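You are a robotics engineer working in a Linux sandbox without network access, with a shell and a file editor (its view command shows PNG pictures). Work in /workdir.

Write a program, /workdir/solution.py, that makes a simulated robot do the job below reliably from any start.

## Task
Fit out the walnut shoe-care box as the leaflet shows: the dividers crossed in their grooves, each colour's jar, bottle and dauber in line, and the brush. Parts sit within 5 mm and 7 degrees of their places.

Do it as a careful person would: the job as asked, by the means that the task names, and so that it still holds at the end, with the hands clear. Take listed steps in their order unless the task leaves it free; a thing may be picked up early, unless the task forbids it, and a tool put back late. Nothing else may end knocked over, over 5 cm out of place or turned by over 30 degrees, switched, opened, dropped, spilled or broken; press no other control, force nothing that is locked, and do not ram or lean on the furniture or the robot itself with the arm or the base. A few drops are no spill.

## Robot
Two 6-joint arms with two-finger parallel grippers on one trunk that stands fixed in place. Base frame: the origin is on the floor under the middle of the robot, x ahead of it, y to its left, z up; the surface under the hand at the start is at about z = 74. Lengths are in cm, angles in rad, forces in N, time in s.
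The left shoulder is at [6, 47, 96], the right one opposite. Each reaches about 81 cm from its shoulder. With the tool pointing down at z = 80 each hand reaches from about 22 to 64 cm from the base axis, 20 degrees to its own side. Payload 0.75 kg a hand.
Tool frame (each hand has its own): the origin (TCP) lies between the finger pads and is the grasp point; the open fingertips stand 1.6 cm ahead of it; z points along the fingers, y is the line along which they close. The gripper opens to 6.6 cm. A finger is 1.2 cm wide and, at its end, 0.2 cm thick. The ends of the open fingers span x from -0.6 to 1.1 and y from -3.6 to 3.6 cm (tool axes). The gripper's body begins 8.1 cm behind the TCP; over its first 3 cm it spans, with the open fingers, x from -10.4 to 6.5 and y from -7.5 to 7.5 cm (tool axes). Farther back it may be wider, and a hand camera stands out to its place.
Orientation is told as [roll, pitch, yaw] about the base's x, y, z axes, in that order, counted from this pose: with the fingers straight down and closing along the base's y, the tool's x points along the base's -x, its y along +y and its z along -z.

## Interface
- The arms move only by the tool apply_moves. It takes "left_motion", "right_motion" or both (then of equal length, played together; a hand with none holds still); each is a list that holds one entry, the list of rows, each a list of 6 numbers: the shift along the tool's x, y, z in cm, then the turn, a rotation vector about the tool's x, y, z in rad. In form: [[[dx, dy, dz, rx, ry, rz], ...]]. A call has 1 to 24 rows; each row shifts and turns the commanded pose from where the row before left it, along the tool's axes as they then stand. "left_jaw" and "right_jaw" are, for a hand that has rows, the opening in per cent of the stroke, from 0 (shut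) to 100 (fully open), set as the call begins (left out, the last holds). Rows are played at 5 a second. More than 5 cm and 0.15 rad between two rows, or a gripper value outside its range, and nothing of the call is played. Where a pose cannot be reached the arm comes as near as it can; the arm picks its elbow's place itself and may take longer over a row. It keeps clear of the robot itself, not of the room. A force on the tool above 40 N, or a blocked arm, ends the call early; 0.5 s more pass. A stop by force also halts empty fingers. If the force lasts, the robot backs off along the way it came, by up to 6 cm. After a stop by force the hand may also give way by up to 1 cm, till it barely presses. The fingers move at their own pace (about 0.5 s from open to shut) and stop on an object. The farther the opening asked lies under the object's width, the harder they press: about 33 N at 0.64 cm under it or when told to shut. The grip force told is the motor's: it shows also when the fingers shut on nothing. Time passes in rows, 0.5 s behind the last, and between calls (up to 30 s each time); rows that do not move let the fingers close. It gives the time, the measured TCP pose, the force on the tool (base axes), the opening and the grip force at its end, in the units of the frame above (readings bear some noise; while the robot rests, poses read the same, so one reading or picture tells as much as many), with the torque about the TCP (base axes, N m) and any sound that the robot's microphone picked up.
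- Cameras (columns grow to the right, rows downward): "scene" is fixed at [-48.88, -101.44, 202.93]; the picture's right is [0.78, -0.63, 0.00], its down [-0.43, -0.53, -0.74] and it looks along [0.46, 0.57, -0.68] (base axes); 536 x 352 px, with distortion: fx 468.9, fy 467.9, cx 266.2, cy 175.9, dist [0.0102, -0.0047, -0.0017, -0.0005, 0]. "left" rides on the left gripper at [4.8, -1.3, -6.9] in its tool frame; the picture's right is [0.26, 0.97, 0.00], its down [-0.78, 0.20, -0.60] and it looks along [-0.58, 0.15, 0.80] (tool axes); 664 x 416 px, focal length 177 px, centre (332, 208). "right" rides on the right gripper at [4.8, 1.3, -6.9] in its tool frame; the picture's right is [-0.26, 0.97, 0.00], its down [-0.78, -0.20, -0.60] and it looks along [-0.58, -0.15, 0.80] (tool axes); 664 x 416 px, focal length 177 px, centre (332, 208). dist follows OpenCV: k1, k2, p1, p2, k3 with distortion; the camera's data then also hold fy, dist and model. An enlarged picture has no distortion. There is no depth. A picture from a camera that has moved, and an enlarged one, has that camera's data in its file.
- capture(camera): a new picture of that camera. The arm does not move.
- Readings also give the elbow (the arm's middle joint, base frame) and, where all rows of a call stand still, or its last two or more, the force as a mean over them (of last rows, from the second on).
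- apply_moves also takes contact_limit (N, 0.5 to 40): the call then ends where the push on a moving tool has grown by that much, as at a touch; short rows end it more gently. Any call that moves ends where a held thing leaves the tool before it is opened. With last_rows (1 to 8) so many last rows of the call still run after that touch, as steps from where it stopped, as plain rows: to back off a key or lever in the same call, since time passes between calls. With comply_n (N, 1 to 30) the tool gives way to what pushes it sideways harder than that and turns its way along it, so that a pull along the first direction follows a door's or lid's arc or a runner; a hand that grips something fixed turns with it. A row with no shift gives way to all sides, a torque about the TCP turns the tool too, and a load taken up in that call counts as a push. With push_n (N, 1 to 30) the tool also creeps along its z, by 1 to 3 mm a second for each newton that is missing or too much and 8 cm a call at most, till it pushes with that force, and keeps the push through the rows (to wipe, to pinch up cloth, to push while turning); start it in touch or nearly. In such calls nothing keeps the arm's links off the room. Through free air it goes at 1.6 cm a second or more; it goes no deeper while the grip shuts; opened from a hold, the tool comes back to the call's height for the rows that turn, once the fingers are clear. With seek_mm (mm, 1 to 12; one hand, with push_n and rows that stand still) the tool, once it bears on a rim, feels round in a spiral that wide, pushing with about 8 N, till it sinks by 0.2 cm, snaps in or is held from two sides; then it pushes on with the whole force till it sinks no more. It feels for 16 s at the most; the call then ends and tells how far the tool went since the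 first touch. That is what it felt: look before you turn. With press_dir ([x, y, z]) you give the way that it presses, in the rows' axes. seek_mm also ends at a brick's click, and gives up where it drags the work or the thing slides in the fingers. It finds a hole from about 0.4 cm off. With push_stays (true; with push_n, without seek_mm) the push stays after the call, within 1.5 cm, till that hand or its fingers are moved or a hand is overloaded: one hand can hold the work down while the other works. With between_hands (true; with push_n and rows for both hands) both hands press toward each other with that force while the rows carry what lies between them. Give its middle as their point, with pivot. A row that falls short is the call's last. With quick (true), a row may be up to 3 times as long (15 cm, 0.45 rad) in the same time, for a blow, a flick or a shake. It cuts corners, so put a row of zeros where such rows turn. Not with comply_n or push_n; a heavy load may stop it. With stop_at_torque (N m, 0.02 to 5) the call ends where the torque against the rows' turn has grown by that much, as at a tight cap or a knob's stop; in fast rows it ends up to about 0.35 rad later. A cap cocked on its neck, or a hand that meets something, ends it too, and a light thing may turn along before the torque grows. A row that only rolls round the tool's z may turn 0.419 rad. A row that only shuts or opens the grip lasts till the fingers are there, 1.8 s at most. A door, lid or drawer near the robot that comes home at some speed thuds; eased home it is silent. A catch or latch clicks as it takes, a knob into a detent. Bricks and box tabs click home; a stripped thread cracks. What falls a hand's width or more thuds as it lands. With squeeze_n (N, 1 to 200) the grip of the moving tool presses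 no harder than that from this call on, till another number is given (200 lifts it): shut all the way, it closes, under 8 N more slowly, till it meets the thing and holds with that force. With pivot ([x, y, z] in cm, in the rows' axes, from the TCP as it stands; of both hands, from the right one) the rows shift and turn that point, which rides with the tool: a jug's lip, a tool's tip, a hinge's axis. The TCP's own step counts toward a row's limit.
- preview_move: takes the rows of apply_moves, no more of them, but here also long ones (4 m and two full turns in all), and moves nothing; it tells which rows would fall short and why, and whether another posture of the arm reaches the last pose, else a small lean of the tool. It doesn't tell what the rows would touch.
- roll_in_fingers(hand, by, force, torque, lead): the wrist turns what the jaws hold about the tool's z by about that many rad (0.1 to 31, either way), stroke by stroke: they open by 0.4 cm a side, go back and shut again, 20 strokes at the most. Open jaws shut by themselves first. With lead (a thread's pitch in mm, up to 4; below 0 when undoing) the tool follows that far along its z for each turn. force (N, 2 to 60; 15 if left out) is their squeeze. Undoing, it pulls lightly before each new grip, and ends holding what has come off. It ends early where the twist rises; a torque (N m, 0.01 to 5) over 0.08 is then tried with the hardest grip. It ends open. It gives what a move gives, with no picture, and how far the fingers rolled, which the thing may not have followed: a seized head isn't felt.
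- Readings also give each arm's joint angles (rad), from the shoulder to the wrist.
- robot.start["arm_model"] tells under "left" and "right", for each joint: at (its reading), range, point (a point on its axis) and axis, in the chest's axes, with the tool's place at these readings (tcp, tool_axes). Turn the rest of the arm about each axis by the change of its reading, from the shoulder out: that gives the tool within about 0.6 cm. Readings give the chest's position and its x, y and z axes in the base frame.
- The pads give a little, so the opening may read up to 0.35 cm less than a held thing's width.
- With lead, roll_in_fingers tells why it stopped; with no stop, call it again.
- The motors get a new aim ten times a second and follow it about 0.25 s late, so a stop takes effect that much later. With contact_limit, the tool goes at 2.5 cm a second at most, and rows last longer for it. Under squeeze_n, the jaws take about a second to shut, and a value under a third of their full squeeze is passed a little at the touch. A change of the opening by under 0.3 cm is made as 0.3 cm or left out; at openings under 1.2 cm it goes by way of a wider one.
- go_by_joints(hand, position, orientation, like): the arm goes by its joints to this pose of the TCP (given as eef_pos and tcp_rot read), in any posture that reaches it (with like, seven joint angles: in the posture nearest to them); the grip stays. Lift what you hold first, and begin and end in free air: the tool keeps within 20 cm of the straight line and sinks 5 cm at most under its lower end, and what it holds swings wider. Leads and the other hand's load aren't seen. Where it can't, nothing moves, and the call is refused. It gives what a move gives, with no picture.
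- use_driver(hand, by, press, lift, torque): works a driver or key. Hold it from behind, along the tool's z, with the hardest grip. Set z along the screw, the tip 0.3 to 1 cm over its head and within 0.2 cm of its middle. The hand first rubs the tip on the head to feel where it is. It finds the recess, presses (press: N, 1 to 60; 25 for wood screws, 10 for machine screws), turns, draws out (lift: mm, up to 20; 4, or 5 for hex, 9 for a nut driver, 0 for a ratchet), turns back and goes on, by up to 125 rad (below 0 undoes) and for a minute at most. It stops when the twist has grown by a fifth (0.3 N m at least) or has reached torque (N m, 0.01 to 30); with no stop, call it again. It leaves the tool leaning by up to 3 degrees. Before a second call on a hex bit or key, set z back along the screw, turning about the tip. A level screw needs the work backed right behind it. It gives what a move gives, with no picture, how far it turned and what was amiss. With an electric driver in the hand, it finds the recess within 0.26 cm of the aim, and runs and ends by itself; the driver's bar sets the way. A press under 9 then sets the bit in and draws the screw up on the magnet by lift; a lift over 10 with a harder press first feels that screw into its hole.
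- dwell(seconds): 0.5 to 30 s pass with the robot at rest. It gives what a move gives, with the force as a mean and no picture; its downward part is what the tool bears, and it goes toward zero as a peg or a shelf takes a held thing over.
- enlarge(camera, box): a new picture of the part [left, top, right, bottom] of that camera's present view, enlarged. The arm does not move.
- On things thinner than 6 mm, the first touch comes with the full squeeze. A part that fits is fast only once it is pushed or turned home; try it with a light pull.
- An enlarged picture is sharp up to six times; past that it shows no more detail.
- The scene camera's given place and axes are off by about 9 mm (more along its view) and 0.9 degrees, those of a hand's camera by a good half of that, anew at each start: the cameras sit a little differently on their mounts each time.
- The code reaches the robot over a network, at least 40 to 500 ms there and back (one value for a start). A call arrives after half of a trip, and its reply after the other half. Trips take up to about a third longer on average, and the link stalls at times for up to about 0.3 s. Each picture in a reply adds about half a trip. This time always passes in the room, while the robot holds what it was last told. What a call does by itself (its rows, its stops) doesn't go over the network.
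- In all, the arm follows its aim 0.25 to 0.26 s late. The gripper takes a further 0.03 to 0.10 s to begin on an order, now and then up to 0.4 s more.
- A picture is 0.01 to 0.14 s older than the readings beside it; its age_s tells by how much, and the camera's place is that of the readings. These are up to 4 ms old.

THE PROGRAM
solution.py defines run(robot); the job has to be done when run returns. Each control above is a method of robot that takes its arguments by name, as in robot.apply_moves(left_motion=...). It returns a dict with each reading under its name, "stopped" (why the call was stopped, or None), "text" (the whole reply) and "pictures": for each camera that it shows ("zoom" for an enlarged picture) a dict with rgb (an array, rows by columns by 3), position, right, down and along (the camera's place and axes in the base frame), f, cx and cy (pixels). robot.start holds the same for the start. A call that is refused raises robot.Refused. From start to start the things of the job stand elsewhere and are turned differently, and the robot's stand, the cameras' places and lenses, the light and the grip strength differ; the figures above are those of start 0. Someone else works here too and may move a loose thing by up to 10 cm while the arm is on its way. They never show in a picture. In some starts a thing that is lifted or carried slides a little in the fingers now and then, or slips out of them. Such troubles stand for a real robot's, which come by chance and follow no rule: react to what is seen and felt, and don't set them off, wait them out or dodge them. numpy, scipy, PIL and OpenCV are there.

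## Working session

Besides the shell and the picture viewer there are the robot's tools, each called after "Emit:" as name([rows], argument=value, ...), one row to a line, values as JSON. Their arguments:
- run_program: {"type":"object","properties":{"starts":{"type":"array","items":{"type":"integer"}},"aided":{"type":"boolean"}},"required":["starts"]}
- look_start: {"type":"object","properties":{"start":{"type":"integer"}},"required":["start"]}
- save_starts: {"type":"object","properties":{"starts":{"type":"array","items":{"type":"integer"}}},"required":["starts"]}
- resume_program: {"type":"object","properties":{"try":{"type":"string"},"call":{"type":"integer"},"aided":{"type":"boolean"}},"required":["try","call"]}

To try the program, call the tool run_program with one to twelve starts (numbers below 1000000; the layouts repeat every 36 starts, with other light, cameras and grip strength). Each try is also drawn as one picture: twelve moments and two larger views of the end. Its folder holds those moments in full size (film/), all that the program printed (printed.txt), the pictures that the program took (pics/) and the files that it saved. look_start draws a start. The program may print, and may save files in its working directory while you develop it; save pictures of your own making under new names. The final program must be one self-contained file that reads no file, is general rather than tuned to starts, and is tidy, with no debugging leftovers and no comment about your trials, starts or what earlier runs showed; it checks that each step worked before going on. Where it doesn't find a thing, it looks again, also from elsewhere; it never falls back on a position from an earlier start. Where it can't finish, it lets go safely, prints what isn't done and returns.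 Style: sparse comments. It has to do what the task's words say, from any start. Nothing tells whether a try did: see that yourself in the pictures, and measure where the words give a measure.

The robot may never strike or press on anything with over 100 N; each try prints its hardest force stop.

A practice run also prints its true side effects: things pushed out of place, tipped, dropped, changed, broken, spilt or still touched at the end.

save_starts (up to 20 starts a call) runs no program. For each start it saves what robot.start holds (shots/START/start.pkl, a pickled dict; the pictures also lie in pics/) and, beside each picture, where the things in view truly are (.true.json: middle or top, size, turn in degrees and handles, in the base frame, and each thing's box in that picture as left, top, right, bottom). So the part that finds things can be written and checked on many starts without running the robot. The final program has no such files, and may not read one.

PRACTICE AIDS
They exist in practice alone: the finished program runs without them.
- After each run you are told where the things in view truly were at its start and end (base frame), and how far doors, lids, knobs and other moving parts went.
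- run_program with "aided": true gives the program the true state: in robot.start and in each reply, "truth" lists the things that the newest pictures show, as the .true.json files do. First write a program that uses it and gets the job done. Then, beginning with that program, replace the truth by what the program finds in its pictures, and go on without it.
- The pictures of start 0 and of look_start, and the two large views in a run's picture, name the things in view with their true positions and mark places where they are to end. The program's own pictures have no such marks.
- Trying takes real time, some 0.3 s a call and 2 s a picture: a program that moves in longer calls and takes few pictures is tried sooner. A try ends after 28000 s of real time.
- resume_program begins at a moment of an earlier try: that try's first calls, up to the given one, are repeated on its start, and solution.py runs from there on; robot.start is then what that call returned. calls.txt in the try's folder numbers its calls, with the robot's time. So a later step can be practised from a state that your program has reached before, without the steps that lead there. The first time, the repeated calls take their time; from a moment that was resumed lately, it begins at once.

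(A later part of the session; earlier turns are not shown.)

Emit:
run_program(starts=[3224,3225,3226,3227,3228,3229,3230,3231,3232,3233,3234,3235])

```text
start 3224: the program ran to its end; ended at 907 s after 453 calls; force stops 0; side effects: none; picture: runs/067_start3224/film.png
truly, at the start (base frame, cm): walnut shoe-care box middle [41.9, -10.2, 76.2], turned -88.0 degrees; long divider middle [28.3, -14.6, 76.5], turned -99.0 degrees; short divider middle [27.8, -31.1, 76.5], turned 3.0 degrees; short divider middle [28.0, -35.3, 76.5], turned 3.0 degrees; short divider middle [28.3, -39.5, 76.5], turned 3.0 degrees; black polish jar middle [55.3, 1.6, 76.6], turned -28.0 degrees; black tint bottle middle [26.1, 34.5, 78.2], turned -133.0 degrees; black dauber middle [53.0, -39.0, 79.8], turned -99.0 degrees; brown polish jar middle [28.5, 9.9, 76.6], turned 164.0 degrees; brown tint bottle middle [55.4, -7.9, 78.2], turned -142.0 degrees; brown dauber middle [44.8, -37.7, 79.8], turned -99.0 degrees; red polish jar middle [55.5, 19.2, 76.6], turned -129.0 degrees; red tint bottle middle [34.8, 20.4, 78.2], turned -63.0 degrees; red dauber middle [40.6, -37.0, 79.8], turned -99.0 degrees; blue polish jar middle [40.0, 10.2, 76.6], turned -57.0 degrees; blue tint bottle middle [54.9, 27.5, 78.2], turned -100.0 degrees
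truly, at the end (base frame, cm): walnut shoe-care box middle [41.7, -10.3, 76.2], turned -87.0 degrees; long divider middle [40.5, -7.6, 76.7], turned -88.0 degrees; short divider middle [40.8, -13.3, 76.7], turned 3.0 degrees; short divider middle [40.5, -7.6, 76.7], turned 3.0 degrees; short divider middle [40.3, -1.7, 76.7], turned 3.0 degrees; black polish jar middle [37.4, 0.8, 77.6], turned -115.0 degrees; black tint bottle middle [43.1, 1.3, 79.2], turned -56.0 degrees; black dauber middle [47.4, 1.5, 80.2], turned -22.0 degrees; brown polish jar middle [37.8, -4.5, 77.6], turned 136.0 degrees; brown tint bottle middle [43.4, -4.4, 79.2], turned -155.0 degrees; brown dauber middle [47.6, -4.3, 80.2], turned -22.0 degrees; red polish jar middle [37.9, -10.7, 77.6], turned 158.0 degrees; red tint bottle middle [43.7, -10.2, 79.2], turned 45.0 degrees; red dauber middle [47.9, -10.1, 80.2], turned -67.0 degrees; blue polish jar middle [38.3, -16.4, 77.6], turned 170.0 degrees; blue tint bottle middle [44.0, -16.2, 79.2], turned -54.0 degrees
The box is fitted out.

start 3225: the program ran to its end; ended at 1303 s after 556 calls; force stops 0; side effects: none; picture: runs/067_start3225/film.png
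truly, at the start (base frame, cm): walnut shoe-care box middle [42.4, -6.3, 76.2], turned -94.0 degrees; long divider middle [26.0, -15.2, 76.5], turned -94.0 degrees; short divider middle [30.3, -32.2, 76.5], turned -17.0 degrees; short divider middle [29.1, -36.3, 76.5], turned -17.0 degrees; short divider middle [27.9, -40.3, 76.5], turned -17.0 degrees; black polish jar middle [25.3, 20.1, 76.6], turned -114.0 degrees; black tint bottle middle [25.8, 7.9, 78.2], turned -4.0 degrees; black dauber middle [56.4, -39.2, 79.8], turned -89.0 degrees; brown polish jar middle [62.2, 20.2, 76.6], turned -144.0 degrees; brown tint bottle middle [55.9, 30.8, 78.2], turned -56.0 degrees; brown dauber middle [48.0, -39.4, 79.8], turned -89.0 degrees; red tint bottle middle [34.2, 21.9, 78.2], turned -169.0 degrees; red dauber middle [43.8, -39.5, 79.8], turned -89.0 degrees; blue polish jar middle [43.1, 19.6, 76.6], turned 174.0 degrees; blue tint bottle middle [57.2, 1.1, 78.2], turned 39.0 degrees; blue dauber middle [52.2, -39.3, 79.8], turned -89.0 degrees
truly, at the end (base frame, cm): walnut shoe-care box middle [42.2, -6.5, 76.2], turned -94.0 degrees; long divider middle [41.3, -3.7, 76.7], turned -94.0 degrees; short divider middle [40.9, -9.5, 76.7], turned -4.0 degrees; short divider middle [41.3, -3.7, 76.7], turned -4.0 degrees; short divider middle [41.7, 2.1, 76.7], turned 176.0 degrees; black polish jar middle [39.1, 5.0, 77.6], turned -95.0 degrees; black tint bottle middle [44.7, 4.9, 79.2], turned 8.0 degrees; black dauber middle [49.1, 4.5, 80.2], turned -121.0 degrees; brown polish jar middle [38.8, -0.8, 77.6], turned -148.0 degrees; brown tint bottle middle [44.5, -1.2, 79.2], turned -116.0 degrees; brown dauber middle [48.8, -1.3, 80.2], turned -93.0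 degrees; red polish jar middle [38.3, -6.4, 77.6], turned 42.0 degrees; red tint bottle middle [44.1, -6.7, 79.2], turned 67.0 degrees; red dauber middle [48.4, -7.1, 80.2], turned -93.0 degrees; blue polish jar middle [37.8, -12.2, 77.6], turned 35.0 degrees; blue tint bottle middle [43.7, -12.4, 79.2], turned 125.0 degrees
Recovering: the box isn't where it was.
Recovering: stopped in row 8 (left hand): the held thing left the tool.
The box is fitted out.

start 3226: the program ran to its end; ended at 912 s after 480 calls; force stops 0; side effects: none; picture: runs/067_start3226/film.png
truly, at the start (base frame, cm): walnut shoe-care box middle [49.2, -14.3, 76.2], turned -91.0 degrees; long divider middle [32.5, -12.7, 76.5], turned -74.0 degrees; short divider middle [35.4, -35.0, 76.5], turned -6.0 degrees; short divider middle [35.0, -39.2, 76.5], turned -6.0 degrees; short divider middle [34.6, -43.4, 76.5], turned -6.0 degrees; black polish jar middle [61.8, 24.2, 76.6], turned 52.0 degrees; black tint bottle middle [63.5, 2.3, 78.2], turned -48.0 degrees; black dauber middle [64.5, -45.7, 79.8], turned -103.0 degrees; brown polish jar middle [33.2, 17.3, 76.6], turned 125.0 degrees; brown tint bottle middle [63.1, -17.4, 78.2], turned 44.0 degrees; brown dauber middle [56.3, -43.8, 79.8], turned -103.0 degrees; red polish jar middle [47.3, 16.6, 76.6], turned -22.0 degrees; red tint bottle middle [31.4, 29.1, 78.2], turned 67.0 degrees; red dauber middle [52.2, -42.9, 79.8], turned -103.0 degrees; blue polish jar middle [32.6, 9.0, 76.6], turned -151.0 degrees; blue tint bottle middle [47.2, 8.5, 78.2], turned -54.0 degrees
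truly, at the end (base frame, cm): walnut shoe-care box middle [49.1, -14.3, 76.2], turned -91.0 degrees; long divider middle [48.0, -11.6, 76.7], turned -91.0 degrees; short divider middle [48.0, -17.3, 76.7], turned -1.0 degrees; short divider middle [48.0, -11.6, 76.7], turned -1.0 degrees; short divider middle [48.1, -5.8, 76.7], turned 179.0 degrees; black polish jar middle [45.4, -2.8, 77.6], turned 36.0 degrees; black tint bottle middle [51.2, -3.0, 79.2], turned -19.0 degrees; black dauber middle [55.4, -2.9, 80.2], turned -30.0 degrees; brown polish jar middle [45.2, -8.6, 77.6], turned -116.0 degrees; brown tint bottle middle [51.0, -8.6, 79.2], turned 57.0 degrees; brown dauber middle [55.3, -8.7, 80.2], turned -29.0 degrees; red polish jar middle [45.1, -14.6, 77.6], turned 36.0 degrees; red tint bottle middle [51.0, -14.4, 79.2], turned 6.0 degrees; red dauber middle [55.4, -14.6, 80.2], turned -73.0 degrees; blue polish jar middle [45.0, -20.1, 77.6], turned -122.0 degrees; blue tint bottle middle [51.0, -20.2, 79.2], turned 5.0 degrees
The box is fitted out.

start 3227: the program ran to its end; ended at 1426 s after 628 calls; force stops 0; side effects: none; picture: runs/067_start3227/film.png
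truly, at the start (base frame, cm): walnut shoe-care box middle [52.1, 1.2, 76.2], turned -89.0 degrees; long divider middle [38.4, -1.0, 76.5], turned -85.0 degrees; short divider middle [43.3, -18.1, 76.5], turned -4.0 degrees; short divider middle [43.0, -22.3, 76.5], turned -4.0 degrees; short divider middle [42.7, -26.5, 76.5], turned -4.0 degrees; black polish jar middle [54.3, 22.3, 76.6], turned 153.0 degrees; black tint bottle middle [41.8, 30.5, 78.2], turned -90.0 degrees; black dauber middle [68.0, -27.4, 79.8], turned -82.0 degrees; brown polish jar middle [36.3, 20.7, 76.6], turned 57.0 degrees; brown tint bottle middle [65.4, 34.1, 78.2], turned 47.0 degrees; brown dauber middle [59.7, -28.5, 79.8], turned -82.0 degrees; red polish jar middle [66.4, 23.8, 76.6], turned -67.0 degrees; red tint bottle middle [51.2, 35.5, 78.2], turned -99.0 degrees; red dauber middle [55.5, -29.1, 79.8], turned -82.0 degrees; blue polish jar middle [44.6, 23.2, 76.6], turned -63.0 degrees; blue tint bottle middle [64.0, 14.8, 78.2], turned -176.0 degrees
truly, at the end (base frame, cm): walnut shoe-care box middle [52.2, 1.3, 76.2], turned -89.0 degrees; long divider middle [51.1, 4.0, 76.7], turned -89.0 degrees; short divider middle [51.1, 3.9, 76.7], turned 1.0 degrees; short divider middle [51.2, -1.8, 76.7], turned -179.0 degrees; short divider middle [51.0, 9.8, 76.7], turned 1.0 degrees; black polish jar middle [48.2, 12.5, 77.6], turned 154.0 degrees; black tint bottle middle [53.8, 12.7, 79.2], turned -134.0 degrees; black dauber middle [58.2, 12.7, 80.2], turned -114.0 degrees; brown polish jar middle [48.4, 6.6, 77.6], turned -2.0 degrees; brown tint bottle middle [54.0, 6.9, 79.2], turned 18.0 degrees; brown dauber middle [58.3, 6.9, 80.2], turned -142.0 degrees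; red polish jar middle [48.5, 1.0, 77.6], turned -80.0 degrees; red tint bottle middle [54.3, 1.0, 79.2], turned 126.0 degrees; red dauber middle [58.5, 1.3, 80.2], turned -157.0 degrees; blue polish jar middle [48.4, -4.6, 77.6], turned 178.0 degrees; blue tint bottle middle [54.2, -4.7, 79.2], turned 139.0 degrees
Recovering: the short divider can't be put down as it is held.
Recovering: the black dauber doesn't go down.
The box is fitted out.

start 3228: the program ran to its end; ended at 1069 s after 512 calls; force stops 0; side effects: none; picture: runs/067_start3228/film.png
truly, at the start (base frame, cm): walnut shoe-care box middle [46.3, 2.7, 76.2], turned -91.0 degrees; long divider middle [31.9, 0.0, 76.5], turned -77.0 degrees; short divider middle [33.1, -16.1, 76.5], turned 4.0 degrees; short divider middle [33.4, -20.3, 76.5], turned 4.0 degrees; short divider middle [33.7, -24.4, 76.5], turned 4.0 degrees; black polish jar middle [67.8, 30.9, 76.6], turned 174.0 degrees; black tint bottle middle [39.7, 33.4, 78.2], turned -26.0 degrees; black dauber middle [59.0, -29.1, 79.8], turned -90.0 degrees; brown polish jar middle [51.0, 31.2, 76.6], turned 180.0 degrees; brown tint bottle middle [58.8, 33.0, 78.2], turned -80.0 degrees; brown dauber middle [50.6, -29.0, 79.8], turned -90.0 degrees; red polish jar middle [64.9, 17.6, 76.6], turned 52.0 degrees; red tint bottle middle [33.2, 25.5, 78.2], turned 141.0 degrees; red dauber middle [46.4, -29.0, 79.8], turned -90.0 degrees; blue polish jar middle [49.0, 24.0, 76.6], turned -62.0 degrees; blue tint bottle middle [62.4, 8.6, 78.2], turned -127.0 degrees
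truly, at the end (base frame, cm): walnut shoe-care box middle [46.2, 2.6, 76.2], turned -91.0 degrees; long divider middle [45.2, 5.4, 76.7], turned -91.0 degrees; short divider middle [45.1, -0.3, 76.7], turned 179.0 degrees; short divider middle [45.2, 5.5, 76.7], turned 179.0 degrees; short divider middle [45.2, 11.2, 76.7], turned -1.0 degrees; black polish jar middle [42.5, 14.1, 77.6], turned 173.0 degrees; black tint bottle middle [48.2, 14.2, 79.2], turned -42.0 degrees; black dauber middle [52.6, 14.1, 80.2], turned 12.0 degrees; brown polish jar middle [42.4, 8.2, 77.6], turned 148.0 degrees; brown tint bottle middle [48.4, 8.2, 79.2], turned -109.0 degrees; brown dauber middle [52.6, 8.3, 80.2], turned 44.0 degrees; red polish jar middle [42.2, 2.6, 77.6], turned 66.0 degrees; red tint bottle middle [48.1, 2.5, 79.2], turned 64.0 degrees; red dauber middle [52.4, 2.5, 80.2], turned 30.0 degrees; blue polish jar middle [42.4, -3.5, 77.6], turned -137.0 degrees; blue tint bottle middle [48.1, -3.3, 79.2], turned -157.0 degrees
The box is fitted out.

start 3229: the program ran to its end; ended at 934 s after 477 calls; force stops 0; side effects: none; picture: runs/067_start3229/film.png
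truly, at the start (base frame, cm): walnut shoe-care box middle [43.0, 0.7, 76.2], turned -89.0 degrees; long divider middle [27.3, 4.1, 76.5], turned -100.0 degrees; short divider middle [31.2, -18.4, 76.5], turned 2.0 degrees; short divider middle [31.3, -22.6, 76.5], turned 2.0 degrees; short divider middle [31.5, -26.8, 76.5], turned 2.0 degrees; black polish jar middle [58.0, 5.2, 76.6], turned 96.0 degrees; black tint bottle middle [31.3, 23.4, 78.2], turned -46.0 degrees; black dauber middle [53.4, -27.0, 79.8], turned -75.0 degrees; brown polish jar middle [56.3, 19.3, 76.6], turned -113.0 degrees; brown tint bottle middle [53.3, 31.8, 78.2], turned -151.0 degrees; brown dauber middle [45.2, -29.2, 79.8], turned -75.0 degrees; red polish jar middle [44.2, 31.8, 76.6], turned 26.0 degrees; red tint bottle middle [22.8, 20.7, 78.2], turned 132.0 degrees; red dauber middle [41.2, -30.3, 79.8], turned -75.0 degrees; blue polish jar middle [43.0, 22.3, 76.6], turned 82.0 degrees; blue tint bottle middle [35.0, 35.6, 78.2], turned -12.0 degrees
truly, at the end (base frame, cm): walnut shoe-care box middle [43.0, 0.7, 76.2], turned -88.0 degrees; long divider middle [41.8, 3.4, 76.7], turned -89.0 degrees; short divider middle [42.0, -2.4, 76.7], turned 2.0 degrees; short divider middle [41.8, 3.3, 76.7], turned -179.0 degrees; short divider middle [41.7, 9.2, 76.7], turned -178.0 degrees; black polish jar middle [38.9, 12.0, 77.6], turned 173.0 degrees; black tint bottle middle [44.4, 12.2, 79.2], turned -44.0 degrees; black dauber middle [49.0, 12.3, 80.2], turned -133.0 degrees; brown polish jar middle [39.0, 6.1, 77.6], turned -126.0 degrees; brown tint bottle middle [44.8, 6.2, 79.2], turned -179.0 degrees; brown dauber middle [49.1, 6.5, 80.2], turned 62.0 degrees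; red polish jar middle [39.1, 0.4, 77.6], turned -32.0 degrees; red tint bottle middle [44.7, 0.6, 79.2], turned -136.0 degrees; red dauber middle [49.4, 0.8, 80.2], turned 47.0 degrees; blue polish jar middle [39.1, -5.5, 77.6], turned -6.0 degrees; blue tint bottle middle [44.9, -5.1, 79.2], turned -145.0 degrees
The box is fitted out.

start 3230: the program ran to its end; ended at 1283 s after 542 calls; force stops 0; side effects: none; picture: runs/067_start3230/film.png
truly, at the start (base frame, cm): walnut shoe-care box middle [51.4, -9.9, 76.2], turned -93.0 degrees; long divider middle [36.1, -5.8, 76.5], turned -99.0 degrees; short divider middle [40.1, -31.0, 76.5], turned 8.0 degrees; short divider middle [40.7, -35.2, 76.5], turned 8.0 degrees; short divider middle [41.3, -39.4, 76.5], turned 8.0 degrees; black polish jar middle [66.6, -12.1, 76.6], turned -129.0 degrees; black tint bottle middle [57.9, 10.4, 78.2], turned 103.0 degrees; black dauber middle [74.7, -36.3, 79.8], turned -72.0 degrees; brown polish jar middle [36.8, 13.6, 76.6], turned -144.0 degrees; brown tint bottle middle [66.5, -3.5, 78.2], turned -126.0 degrees; brown dauber middle [66.7, -38.8, 79.8], turned -72.0 degrees; red polish jar middle [57.8, 17.8, 76.6], turned -8.0 degrees; red tint bottle middle [43.5, 25.3, 78.2], turned -138.0 degrees; red dauber middle [62.7, -40.1, 79.8], turned -72.0 degrees; blue polish jar middle [45.6, 10.5, 76.6], turned -67.0 degrees; blue tint bottle middle [72.4, 30.1, 78.2], turned 86.0 degrees
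truly, at the end (base frame, cm): walnut shoe-care box middle [51.5, -9.8, 76.2], turned -93.0 degrees; long divider middle [50.6, -7.0, 76.7], turned -93.0 degrees; short divider middle [50.2, -12.7, 76.7], turned -3.0 degrees; short divider middle [50.5, -6.9, 76.7], turned 177.0 degrees; short divider middle [50.8, -1.2, 76.7], turned 177.0 degrees; black polish jar middle [48.2, 1.8, 77.6], turned -87.0 degrees; black tint bottle middle [53.8, 1.5, 79.2], turned 70.0 degrees; black dauber middle [58.2, 1.4, 80.2], turned -45.0 degrees; brown polish jar middle [47.8, -3.7, 77.6], turned 108.0 degrees; brown tint bottle middle [53.8, -3.9, 79.2], turned -70.0 degrees; brown dauber middle [57.9, -4.5, 80.2], turned -60.0 degrees; red polish jar middle [47.6, -9.9, 77.6], turned 35.0 degrees; red tint bottle middle [53.5, -10.0, 79.2], turned 69.0 degrees; red dauber middle [57.7, -10.2, 80.2], turned -45.0 degrees; blue polish jar middle [47.4, -15.7, 77.6], turned -161.0 degrees; blue tint bottle middle [53.2, -15.6, 79.2], turned 138.0 degrees
Recovering: the blue jar isn't where it was.
Recovering: stopped in row 8 (left hand): the held thing left the tool.
Recovering: the blue dauber isn't where it was.
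The box is fitted out.

start 3231: the program ran to its end; ended at 1133 s after 528 calls; force stops 0; side effects: none; picture: runs/067_start3231/film.png
truly, at the start (base frame, cm): walnut shoe-care box middle [46.8, -12.8, 76.2], turned -91.0 degrees; long divider middle [33.9, -14.8, 76.5], turned -91.0 degrees; short divider middle [33.1, -35.6, 76.5], turned -2.0 degrees; short divider middle [33.0, -39.8, 76.5], turned -2.0 degrees; short divider middle [32.9, -44.0, 76.5], turned -2.0 degrees; black polish jar middle [62.1, -21.3, 76.6], turned 65.0 degrees; black tint bottle middle [42.7, 20.3, 78.2], turned -98.0 degrees; black dauber middle [59.9, -43.2, 79.8], turned -81.0 degrees; brown polish jar middle [35.4, 9.7, 76.6], turned 118.0 degrees; brown tint bottle middle [58.6, 13.9, 78.2], turned 44.0 degrees; brown dauber middle [51.7, -44.6, 79.8], turned -81.0 degrees; red polish jar middle [61.7, 4.0, 76.6], turned -56.0 degrees; red tint bottle middle [34.4, 18.8, 78.2], turned -2.0 degrees; red dauber middle [47.5, -45.2, 79.8], turned -81.0 degrees; blue polish jar middle [26.1, -11.1, 76.6], turned -153.0 degrees; blue tint bottle middle [46.7, 9.0, 78.2], turned -15.0 degrees
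truly, at the end (base frame, cm): walnut shoe-care box middle [46.7, -12.8, 76.2], turned -91.0 degrees; long divider middle [45.7, -10.0, 76.7], turned -91.0 degrees; short divider middle [45.5, -15.8, 76.7], turned -1.0 degrees; short divider middle [45.7, -10.0, 76.7], turned -1.0 degrees; short divider middle [45.8, -4.2, 76.7], turned -1.0 degrees; black polish jar middle [43.1, -1.3, 77.6], turned 71.0 degrees; black tint bottle middle [48.9, -1.6, 79.2], turned -9.0 degrees; black dauber middle [53.2, -1.4, 80.2], turned -7.0 degrees; brown polish jar middle [42.8, -7.0, 77.6], turned 147.0 degrees; brown tint bottle middle [48.9, -7.3, 79.2], turned 72.0 degrees; brown dauber middle [53.1, -7.3, 80.2], turned -7.0 degrees; red polish jar middle [42.9, -12.9, 77.6], turned -72.0 degrees; red tint bottle middle [48.7, -13.1, 79.2], turned -109.0 degrees; red dauber middle [53.0, -13.2, 80.2], turned -22.0 degrees; blue polish jar middle [42.6, -18.6, 77.6], turned 176.0 degrees; blue tint bottle middle [48.5, -18.6, 79.2], turned -123.0 degrees
Recovering: stopped in row 8 (right hand): the held thing left the tool.
Recovering: stopped in row 8 (right hand): the held thing left the tool.
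Recovering: the brush isn't where it was.
The box is fitted out.

start 3232: the program ran to its end; ended at 1023 s after 509 calls; force stops 0; side effects: none; picture: runs/067_start3232/film.png
truly, at the start (base frame, cm): walnut shoe-care box middle [41.5, -7.0, 76.2], turned -91.0 degrees; long divider middle [27.0, -1.4, 76.5], turned -91.0 degrees; short divider middle [28.1, -27.3, 76.5], turned 12.0 degrees; short divider middle [29.0, -31.4, 76.5], turned 12.0 degrees; short divider middle [29.9, -35.5, 76.5], turned 12.0 degrees; black polish jar middle [55.0, -5.7, 76.6], turned 64.0 degrees; black tint bottle middle [49.5, 16.3, 78.2], turned 79.0 degrees; black dauber middle [54.4, -41.0, 79.8], turned -90.0 degrees; brown polish jar middle [39.7, 23.8, 76.6], turned -101.0 degrees; brown tint bottle middle [38.6, 15.6, 78.2], turned 179.0 degrees; brown dauber middle [46.0, -41.0, 79.8], turned -90.0 degrees; red polish jar middle [56.2, 10.1, 76.6], turned -91.0 degrees; red tint bottle middle [59.7, 31.6, 78.2], turned -85.0 degrees; red dauber middle [41.8, -41.0, 79.8], turned -90.0 degrees; blue polish jar middle [29.1, 15.1, 76.6], turned -166.0 degrees; blue tint bottle middle [57.1, 3.0, 78.2], turned 151.0 degrees
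truly, at the end (base frame, cm): walnut shoe-care box middle [41.5, -7.0, 76.2], turned -91.0 degrees; long divider middle [40.5, -4.3, 76.7], turned -91.0 degrees; short divider middle [40.4, -10.1, 76.7], turned -1.0 degrees; short divider middle [40.4, -4.3, 76.7], turned 179.0 degrees; short divider middle [40.5, 1.5, 76.7], turned 179.0 degrees; black polish jar middle [37.7, 4.6, 77.6], turned 78.0 degrees; black tint bottle middle [43.4, 4.4, 79.2], turned 58.0 degrees; black dauber middle [47.9, 4.4, 80.2], turned -121.0 degrees; brown polish jar middle [37.7, -1.4, 77.6], turned -118.0 degrees; brown tint bottle middle [43.4, -1.5, 79.2], turned 130.0 degrees; brown dauber middle [47.7, -1.4, 80.2], turned -1.0 degrees; red polish jar middle [37.8, -7.4, 77.6], turned -110.0 degrees; red tint bottle middle [43.5, -7.4, 79.2], turned -143.0 degrees; red dauber middle [47.7, -7.2, 80.2], turned -61.0 degrees; blue polish jar middle [37.4, -12.9, 77.6], turned -93.0 degrees; blue tint bottle middle [43.3, -13.2, 79.2], turned 149.0 degrees
Recovering: stopped in row 8 (left hand): the held thing left the tool.
Recovering: the red bottle isn't where it was.
Recovering: stopped in row 4 (left hand): the held thing left the tool.
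The box is fitted out.

start 3233: the program ran to its end; ended at 632 s after 275 calls; force stops 0; side effects: none; picture: runs/067_start3233/film.png
truly, at the start (base frame, cm): walnut shoe-care box middle [51.5, 1.8, 76.2], turned -90.0 degrees; long divider middle [36.5, 1.4, 76.5], turned -105.0 degrees; short divider middle [41.7, -22.3, 76.5], turned -5.0 degrees; short divider middle [41.3, -26.5, 76.5], turned -5.0 degrees; short divider middle [41.0, -30.7, 76.5], turned -5.0 degrees; black polish jar middle [73.8, 32.1, 76.6], turned 17.0 degrees; black tint bottle middle [38.9, 23.5, 78.2], turned -109.0 degrees; black dauber middle [66.5, -27.9, 79.8], turned -96.0 degrees; brown polish jar middle [49.3, 34.0, 76.6], turned -9.0 degrees; brown tint bottle middle [60.0, 31.2, 78.2], turned -109.0 degrees; brown dauber middle [58.2, -27.0, 79.8], turned -96.0 degrees; red polish jar middle [64.8, -4.8, 76.6], turned 105.0 degrees; red tint bottle middle [61.2, 23.5, 78.2], turned -68.0 degrees; red dauber middle [54.0, -26.6, 79.8], turned -96.0 degrees; blue polish jar middle [50.2, 26.1, 76.6], turned 157.0 degrees; blue tint bottle middle [65.3, 15.5, 78.2], turned 55.0 degrees
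truly, at the end (base frame, cm): walnut shoe-care box middle [51.5, 1.8, 76.2], turned -90.0 degrees; long divider middle [50.4, 4.5, 76.7], turned -90.0 degrees; short divider middle [50.3, -1.2, 76.7], turned 0.0 degrees; short divider middle [50.3, 4.6, 76.7], turned 0.0 degrees; short divider middle [50.3, 10.3, 76.7], turned 180.0 degrees; black polish jar middle [47.4, 13.2, 77.6], turned -103.0 degrees; black tint bottle middle [38.9, 23.5, 78.2], turned -109.0 degrees; black dauber middle [66.5, -27.9, 79.8], turned -96.0 degrees; brown polish jar middle [47.6, 7.3, 77.6], turned -40.0 degrees; brown tint bottle middle [60.0, 31.2, 78.2], turned -109.0 degrees; brown dauber middle [58.2, -27.0, 79.8], turned -96.0 degrees; red polish jar middle [67.7, 4.5, 76.6], turned 108.0 degrees; red tint bottle middle [61.2, 23.5, 78.2], turned -68.0 degrees; red dauber middle [54.0, -26.6, 79.8], turned -96.0 degrees; blue polish jar middle [47.7, -4.4, 77.6], turned -112.0 degrees; blue tint bottle middle [65.3, 15.5, 78.2], turned 55.0 degrees
Recovering: the red jar isn't where it was.
Not in place: red jar, black bottle, brown bottle, red bottle, blue bottle, black dauber, brown dauber, red dauber, blue dauber, brush

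start 3234: the program ran to its end; ended at 932 s after 480 calls; force stops 0; side effects: none; picture: runs/067_start3234/film.png
truly, at the start (base frame, cm): walnut shoe-care box middle [41.9, -12.5, 76.2], turned -89.0 degrees; long divider middle [26.4, -14.8, 76.5], turned -91.0 degrees; short divider middle [36.3, -32.9, 76.5], turned -26.0 degrees; short divider middle [34.5, -36.7, 76.5], turned -26.0 degrees; short divider middle [32.6, -40.5, 76.5], turned -26.0 degrees; black polish jar middle [47.2, 11.1, 76.6], turned -132.0 degrees; black tint bottle middle [55.2, -2.4, 78.2], turned -87.0 degrees; black dauber middle [60.9, -39.2, 79.8], turned -65.0 degrees; brown polish jar middle [24.6, 3.4, 76.6], turned -22.0 degrees; brown tint bottle middle [55.4, 13.5, 78.2], turned -40.0 degrees; brown dauber middle [53.3, -42.8, 79.8], turned -65.0 degrees; red polish jar middle [55.3, 5.4, 76.6], turned -50.0 degrees; red tint bottle middle [28.9, 14.3, 78.2], turned 179.0 degrees; red dauber middle [49.5, -44.6, 79.8], turned -65.0 degrees; blue polish jar middle [36.8, 10.0, 76.6], turned -67.0 degrees; blue tint bottle middle [60.7, -16.5, 78.2], turned 81.0 degrees
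truly, at the end (base frame, cm): walnut shoe-care box middle [41.9, -12.5, 76.2], turned -89.0 degrees; long divider middle [40.8, -9.8, 76.7], turned -89.0 degrees; short divider middle [40.9, -15.5, 76.7], turned 1.0 degrees; short divider middle [40.8, -9.8, 76.7], turned 1.0 degrees; short divider middle [40.8, -4.0, 76.7], turned -179.0 degrees; black polish jar middle [38.0, -1.4, 77.6], turned -147.0 degrees; black tint bottle middle [43.6, -1.1, 79.2], turned -117.0 degrees; black dauber middle [48.1, -0.9, 80.2], turned -4.0 degrees; brown polish jar middle [38.0, -6.8, 77.6], turned 9.0 degrees; brown tint bottle middle [43.7, -6.8, 79.2], turned -25.0 degrees; brown dauber middle [48.1, -6.7, 80.2], turned -4.0 degrees; red polish jar middle [38.1, -12.9, 77.6], turned -50.0 degrees; red tint bottle middle [43.8, -12.5, 79.2], turned 103.0 degrees; red dauber middle [48.1, -12.6, 80.2], turned -21.0 degrees; blue polish jar middle [38.1, -18.5, 77.6], turned -172.0 degrees; blue tint bottle middle [44.1, -18.5, 79.2], turned 36.0 degrees
The box is fitted out.

start 3235: the program ran to its end; ended at 1104 s after 527 calls; force stops 0; side effects: none; picture: runs/067_start3235/film.png
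truly, at the start (base frame, cm): walnut shoe-care box middle [40.8, -1.5, 76.2], turned -93.0 degrees; long divider middle [26.6, -5.7, 76.5], turned -81.0 degrees; short divider middle [28.4, -25.1, 76.5], turned -3.0 degrees; short divider middle [28.2, -29.3, 76.5], turned -3.0 degrees; short divider middle [28.0, -33.5, 76.5], turned -3.0 degrees; black polish jar middle [44.3, 20.7, 76.6], turned 91.0 degrees; black tint bottle middle [36.4, 26.3, 78.2], turned -44.0 degrees; black dauber middle [54.1, -35.0, 79.8], turned -85.0 degrees; brown polish jar middle [28.2, 15.1, 76.6], turned 100.0 degrees; brown tint bottle middle [62.0, 25.0, 78.2], turned 84.0 degrees; brown dauber middle [45.8, -35.8, 79.8], turned -85.0 degrees; red polish jar middle [56.5, 3.3, 76.6], turned -46.0 degrees; red tint bottle middle [26.1, 27.3, 78.2], turned 55.0 degrees; red dauber middle [41.6, -36.2, 79.8], turned -85.0 degrees; blue polish jar middle [58.2, 36.5, 76.6], turned -52.0 degrees; blue tint bottle middle [47.9, 28.7, 78.2], turned -105.0 degrees
truly, at the end (base frame, cm): walnut shoe-care box middle [40.8, -1.6, 76.2], turned -93.0 degrees; long divider middle [39.8, 1.3, 76.7], turned -93.0 degrees; short divider middle [39.5, -4.5, 76.7], turned -3.0 degrees; short divider middle [39.8, 1.2, 76.7], turned 177.0 degrees; short divider middle [40.1, 7.1, 76.7], turned 177.0 degrees; black polish jar middle [37.5, 10.0, 77.6], turned 73.0 degrees; black tint bottle middle [43.3, 10.0, 79.2], turned -63.0 degrees; black dauber middle [47.6, 9.6, 80.2], turned -148.0 degrees; brown polish jar middle [37.1, 4.3, 77.6], turned 112.0 degrees; brown tint bottle middle [43.0, 3.9, 79.2], turned 50.0 degrees; brown dauber middle [47.3, 3.8, 80.2], turned 63.0 degrees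; red polish jar middle [36.9, -1.5, 77.6], turned -19.0 degrees; red tint bottle middle [42.5, -1.8, 79.2], turned -54.0 degrees; red dauber middle [47.0, -2.0, 80.2], turned -14.0 degrees; blue polish jar middle [36.8, -7.6, 77.6], turned -116.0 degrees; blue tint bottle middle [42.4, -7.6, 79.2], turned 116.0 degrees
Recovering: the fingers missed the brush.
Recovering: the brush isn't where it was.
The box is fitted out.
```

View /workdir/runs/067_start3233/film.png

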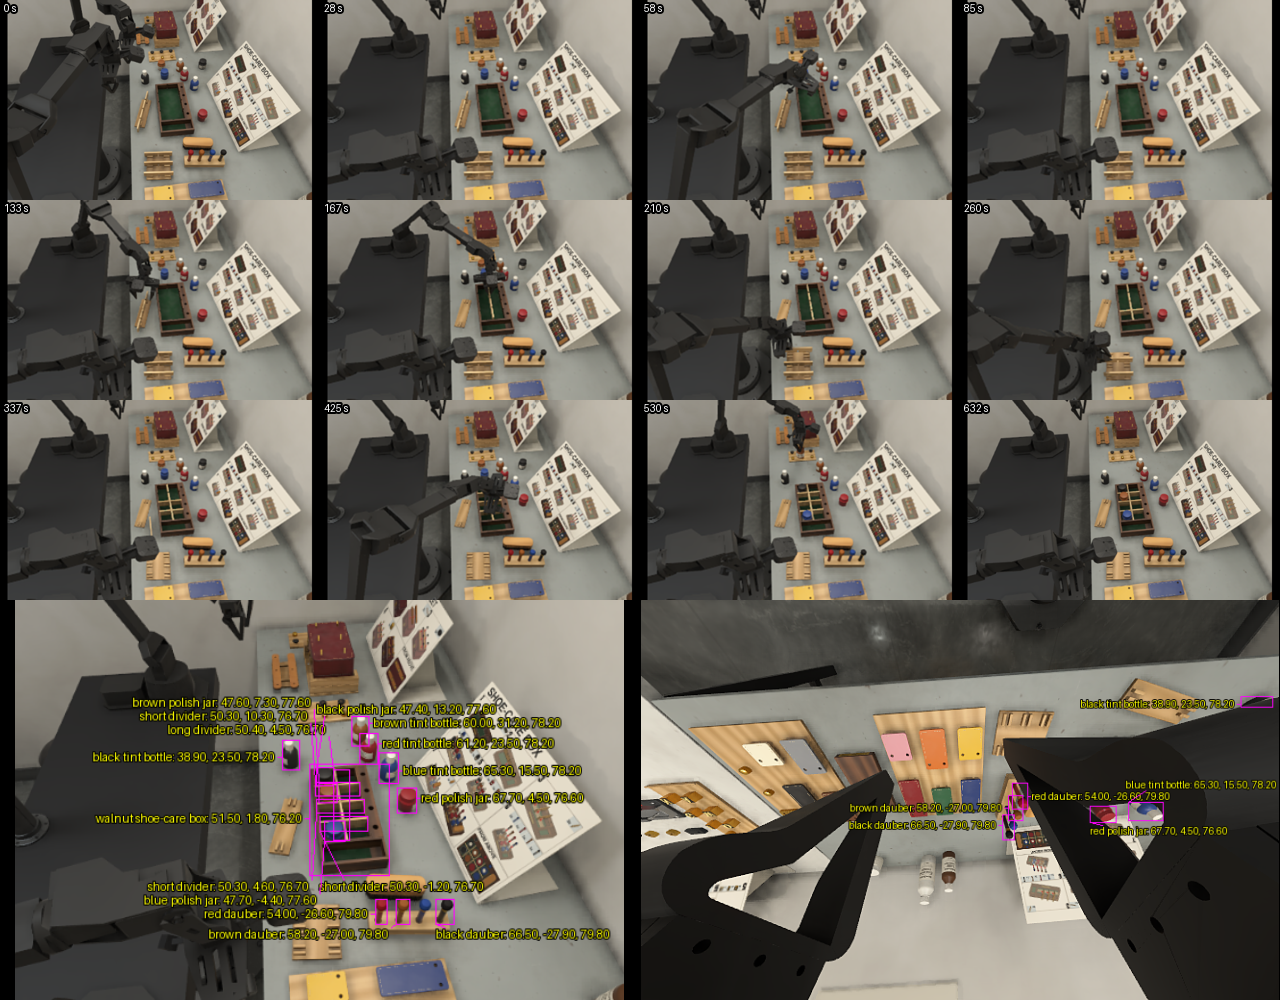

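```bash
cd /workdir; ls runs/067_start3233 runs/067_start3233/pics | head -100 | tr '\n' ' '; echo; grep -n capture runs/067_start3233/calls.txt | tail -50 | tr '\n' ';'; echo; cat dev/state.py; cat dev/hook.py
```

```text
runs/067_start3233: calls.txt film film.png pics printed.txt solution.py  runs/067_start3233/pics: 000_left.json 000_left.png 000_right.json 000_right.png 000_scene.json 000_scene.png 004_left.json 004_left.png 006_left.json 006_left.png 009_left.json 009_left.png 011_left.json 011_left.png 014_left.json 014_left.png 016_left.json 016_left.png 020_right.json 020_right.png 023_right.json 023_right.png 025_right.json 025_right.png 028_right.json 028_right.png 030_right.json 030_right.png 033_right.json 033_right.png 036_right.json 036_right.png 039_right.json 039_right.png 043_right.json 043_right.png 047_right.json 047_right.png 051_left.json 051_left.png 054_left.json 054_left.png 058_left.json 058_left.png 062_left.json 062_left.png 065_left.json 065_left.png 074_left.json 074_left.png 079_left.json 079_left.png 093_left.json 093_left.png 095_left.json 095_left.png 097_left.json 097_left.png 102_right.json 102_right.png 110_right.json 110_right.png 114_right.json 114_right.png 125_right.json 125_right.png 128_right.json 128_right.png 135_right.json 135_right.png 140_right.json 140_right.png 151_right.json 151_right.png 154_right.json 154_right.png 160_right.json 160_right.png 165_right.json 165_right.png 174_right.json 174_right.png 178_left.json 178_left.png 186_left.json 186_left.png 191_left.json 191_left.png 203_left.json 203_left.png 205_left.json 
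61:61 152.4 s capture;72:72 177.8 s capture;74:74 182.1 s capture;76:76 187.1 s capture;79:79 198.1 s capture;86:86 209.9 s capture;90:90 217.4 s capture;99:99 241.1 s capture;101:101 247.4 s capture;108:108 260.4 s capture;112:112 269.3 s capture;122:122 293.5 s capture;124:124 298.9 s capture;130:130 308.5 s capture;134:134 318.5 s capture;143:143 332.4 s capture;146:146 342.0 s capture;154:154 354.5 s capture;158:158 363.0 s capture;169:169 388.4 s capture;171:171 392.5 s capture;173:173 397.5 s capture;176:176 408.5 s capture;178:178 412.1 s capture;180:180 417.3 s capture;183:183 425.6 s capture;186:186 439.5 s capture;193:193 450.4 s capture;197:197 460.5 s capture;204:204 472.6 s capture;206:206 476.8 s capture;213:213 488.1 s capture;217:217 497.7 s capture;223:223 509.0 s capture;225:225 514.1 s capture;234:234 527.7 s capture;238:238 535.2 s capture;246:246 548.5 s capture;248:248 552.6 s capture;250:250 557.0 s capture;253:253 564.4 s capture;255:255 572.9 s capture;257:257 577.3 s capture;260:260 584.7 s capture;262:262 592.5 s capture;264:264 596.9 s capture;267:267 604.2 s capture;269:269 611.9 s capture;271:271 616.3 s capture;274:274 623.7 s capture;
from lib import *
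import io,contextlib
class Fake:
    def __init__(self,start): self.start=start
class Replay:
    """Gives the recorded replies in order."""
    def __init__(self,R): self.start,self.calls,self.i=R['start'],R['calls'],0
    def __getattr__(self,name):
        def call(**k):
            n,_,r=self.calls[self.i]; self.i+=1; assert n==name,(n,name,self.i)
            r=dict(r); r['pictures']={c:dict(p,rgb=cv2.imdecode(p['rgb'],1)) for c,p in r['pictures'].items()}
            return r
        return call
def surveyed(run):
    """The bench after the survey of a recorded run, from its pictures."""
    R=pickle.load(open(glob.glob(f'/workdir/runs/{run}')[0]+'/rec.pkl','rb'))
    b=Bench(Fake(R['start'])); takes={h:[] for h in HANDS}; order=[]
    for n,k,r in R['calls']:
        if n=='apply_moves': b.arms['right_motion' in k].note(r)
        if n=='capture' and len(order)<20:
            h=k['camera']; a=b.arms[HANDS.index(h)]; p=r['pictures'][h]
            takes[h].append((dict(p,rgb=cv2.imdecode(p['rgb'],1)),a.now,a.opening)); order.append(h)
    with contextlib.redirect_stdout(io.StringIO()):
        shots=[]
        for a in b.arms:
            learn_camera(a,takes[a.hand][:6]); shots+=[Shot(a,*k) for k in takes[a.hand]]
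        b.find_box(shots)
        for v in shots: v.refresh()
        chart=Chart(shots); b.ground=Ground(chart,b.box)
        for p in b.parts: b.find(p,chart)
    b.racks=[(p.kind.rack,shifted(p.T,(0,0,TABLE-p.T[2,3]))) for p in b.parts if p.T is not None and p.kind.rack]
    b.ground.explain(b.things())
    return b
def cached(run):
    f=f'/workdir/dev/cache/{run}.pkl'
    if not glob.glob(f):
        b=surveyed(run)
        pickle.dump(dict(start=b.arms[0].robot.start,place=b.calibration.place,parts=[p.T for p in b.parts],ground=b.ground.__dict__,errors=[a.error for a in b.arms]),open(f,'wb'))
    S=pickle.load(open(f,'rb')); b=Bench(Fake(S['start'])); b.calibration.place=S['place']
    for a,e in zip(b.arms,S['errors']): a.error=e
    for p,T in zip(b.parts,S['parts']):
        if T is not None: b.put(p,T)
    b.racks=[(p.kind.rack,shifted(p.T,(0,0,TABLE-p.T[2,3]))) for p in b.parts if p.T is not None and p.kind.rack]
    b.ground=Ground.__new__(Ground); b.ground.__dict__.update(S['ground'])
    return b
def pictures(run):
    R=pickle.load(open(glob.glob(f'/workdir/runs/{run}')[0]+'/rec.pkl','rb')); out=[]; op={h:6.6 for h in HANDS}
    for n,k,r in R['calls']:
        for h in HANDS: op[h]=r.get(h+'_opening',op[h])
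        if n=='capture': out.append((k['camera'],r['pictures'][k['camera']],op[k['camera']],r.get('truth',[])))
    return out
def shots_of(b,P,numbers):
    """Shots from recorded pictures; the cameras are learnt from the survey's."""
    def take(k):
        hand,p,opening,_=P[k-1]; arm=b.arms[HANDS.index(hand)]
        return arm,(dict(p,rgb=cv2.imdecode(p['rgb'],1)),arm.links.solve(picture_pose(p)@inv(arm.given_mount))[0],opening)
    if not getattr(b,'learnt',0):
        b.learnt=1; b.calibration.covariance*=0.02
        for arm,first in zip(b.arms,(1,7)): learn_camera(arm,[take(k)[1] for k in range(first,first+6)])
    return [Shot(a,*t) for a,t in map(take,numbers)]
def seat_all(b,n):
    seats=[s for step in STEPS for s in step][:n]
    for s in seats:
        p=next(p for p in b.parts if p.kind is s.kind and p.seat is None); b.put(p,b.where(s)); p.seat=s


# ---- development hook
import pickle, sys, time, traceback
_log = open('log.txt', 'w')
def print(*a):
    _log.write(' '.join(str(x) for x in a) + '\n'); _log.flush()
class Recorder:
    def __init__(self, robot):
        self.robot, self.start, self.Refused, self.calls = robot, robot.start, robot.Refused, []
        self.truth = {}
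        self.keep(robot.start)
    def keep(self, r):
        for i, t in enumerate(r.get('truth', [])): self.truth[t['name']] = t
    def __getattr__(self, name):
        def call(**k):
            r = getattr(self.robot, name)(**k)
            slim = {a: b for a, b in r.items() if a != 'pictures'}
            slim['pictures'] = {c: dict(p, rgb=cv2.imencode('.jpg', p['rgb'], [cv2.IMWRITE_JPEG_QUALITY, 96, cv2.IMWRITE_JPEG_SAMPLING_FACTOR, cv2.IMWRITE_JPEG_SAMPLING_FACTOR_444])[1]) for c, p in r.get('pictures', {}).items()}
            self.calls.append((name, k, slim)); self.keep(r)
            if r.get('stopped'): print('   STOP', len(self.calls), r['stopped'])
            if name in ('capture', 'enlarge'):
                _pictures[0] += 1; print('   [call %d picture %d]' % (len(self.calls), _pictures[0]))
            return r
        return call
    def save(self, **more):
        pickle.dump(dict(start=self.start, calls=self.calls, fits=_fits, **more), open('rec.pkl', 'wb'))
_plain_fit, _fits = fit, {}
def fit(sights, freedom, blockers=(), coarse=True):
    found = _plain_fit(sights, freedom, blockers, coarse)
    for view, shape, T in sights:
        if hasattr(view, 'number') and view.number > 20:
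            U = found.motion @ T
            E = shape.edges(carry(inv(U), view.eye), U[2, :3])
            _fits.setdefault(view.number, []).append(view.project(carry(U, E[:, :3])).astype(np.float32))
    return found
_plain_init, _pictures = Shot.__init__, [0]
def _numbered(self, *a, **k):
    _plain_init(self, *a, **k); self.number = _pictures[0]
Shot.__init__ = _numbered
```

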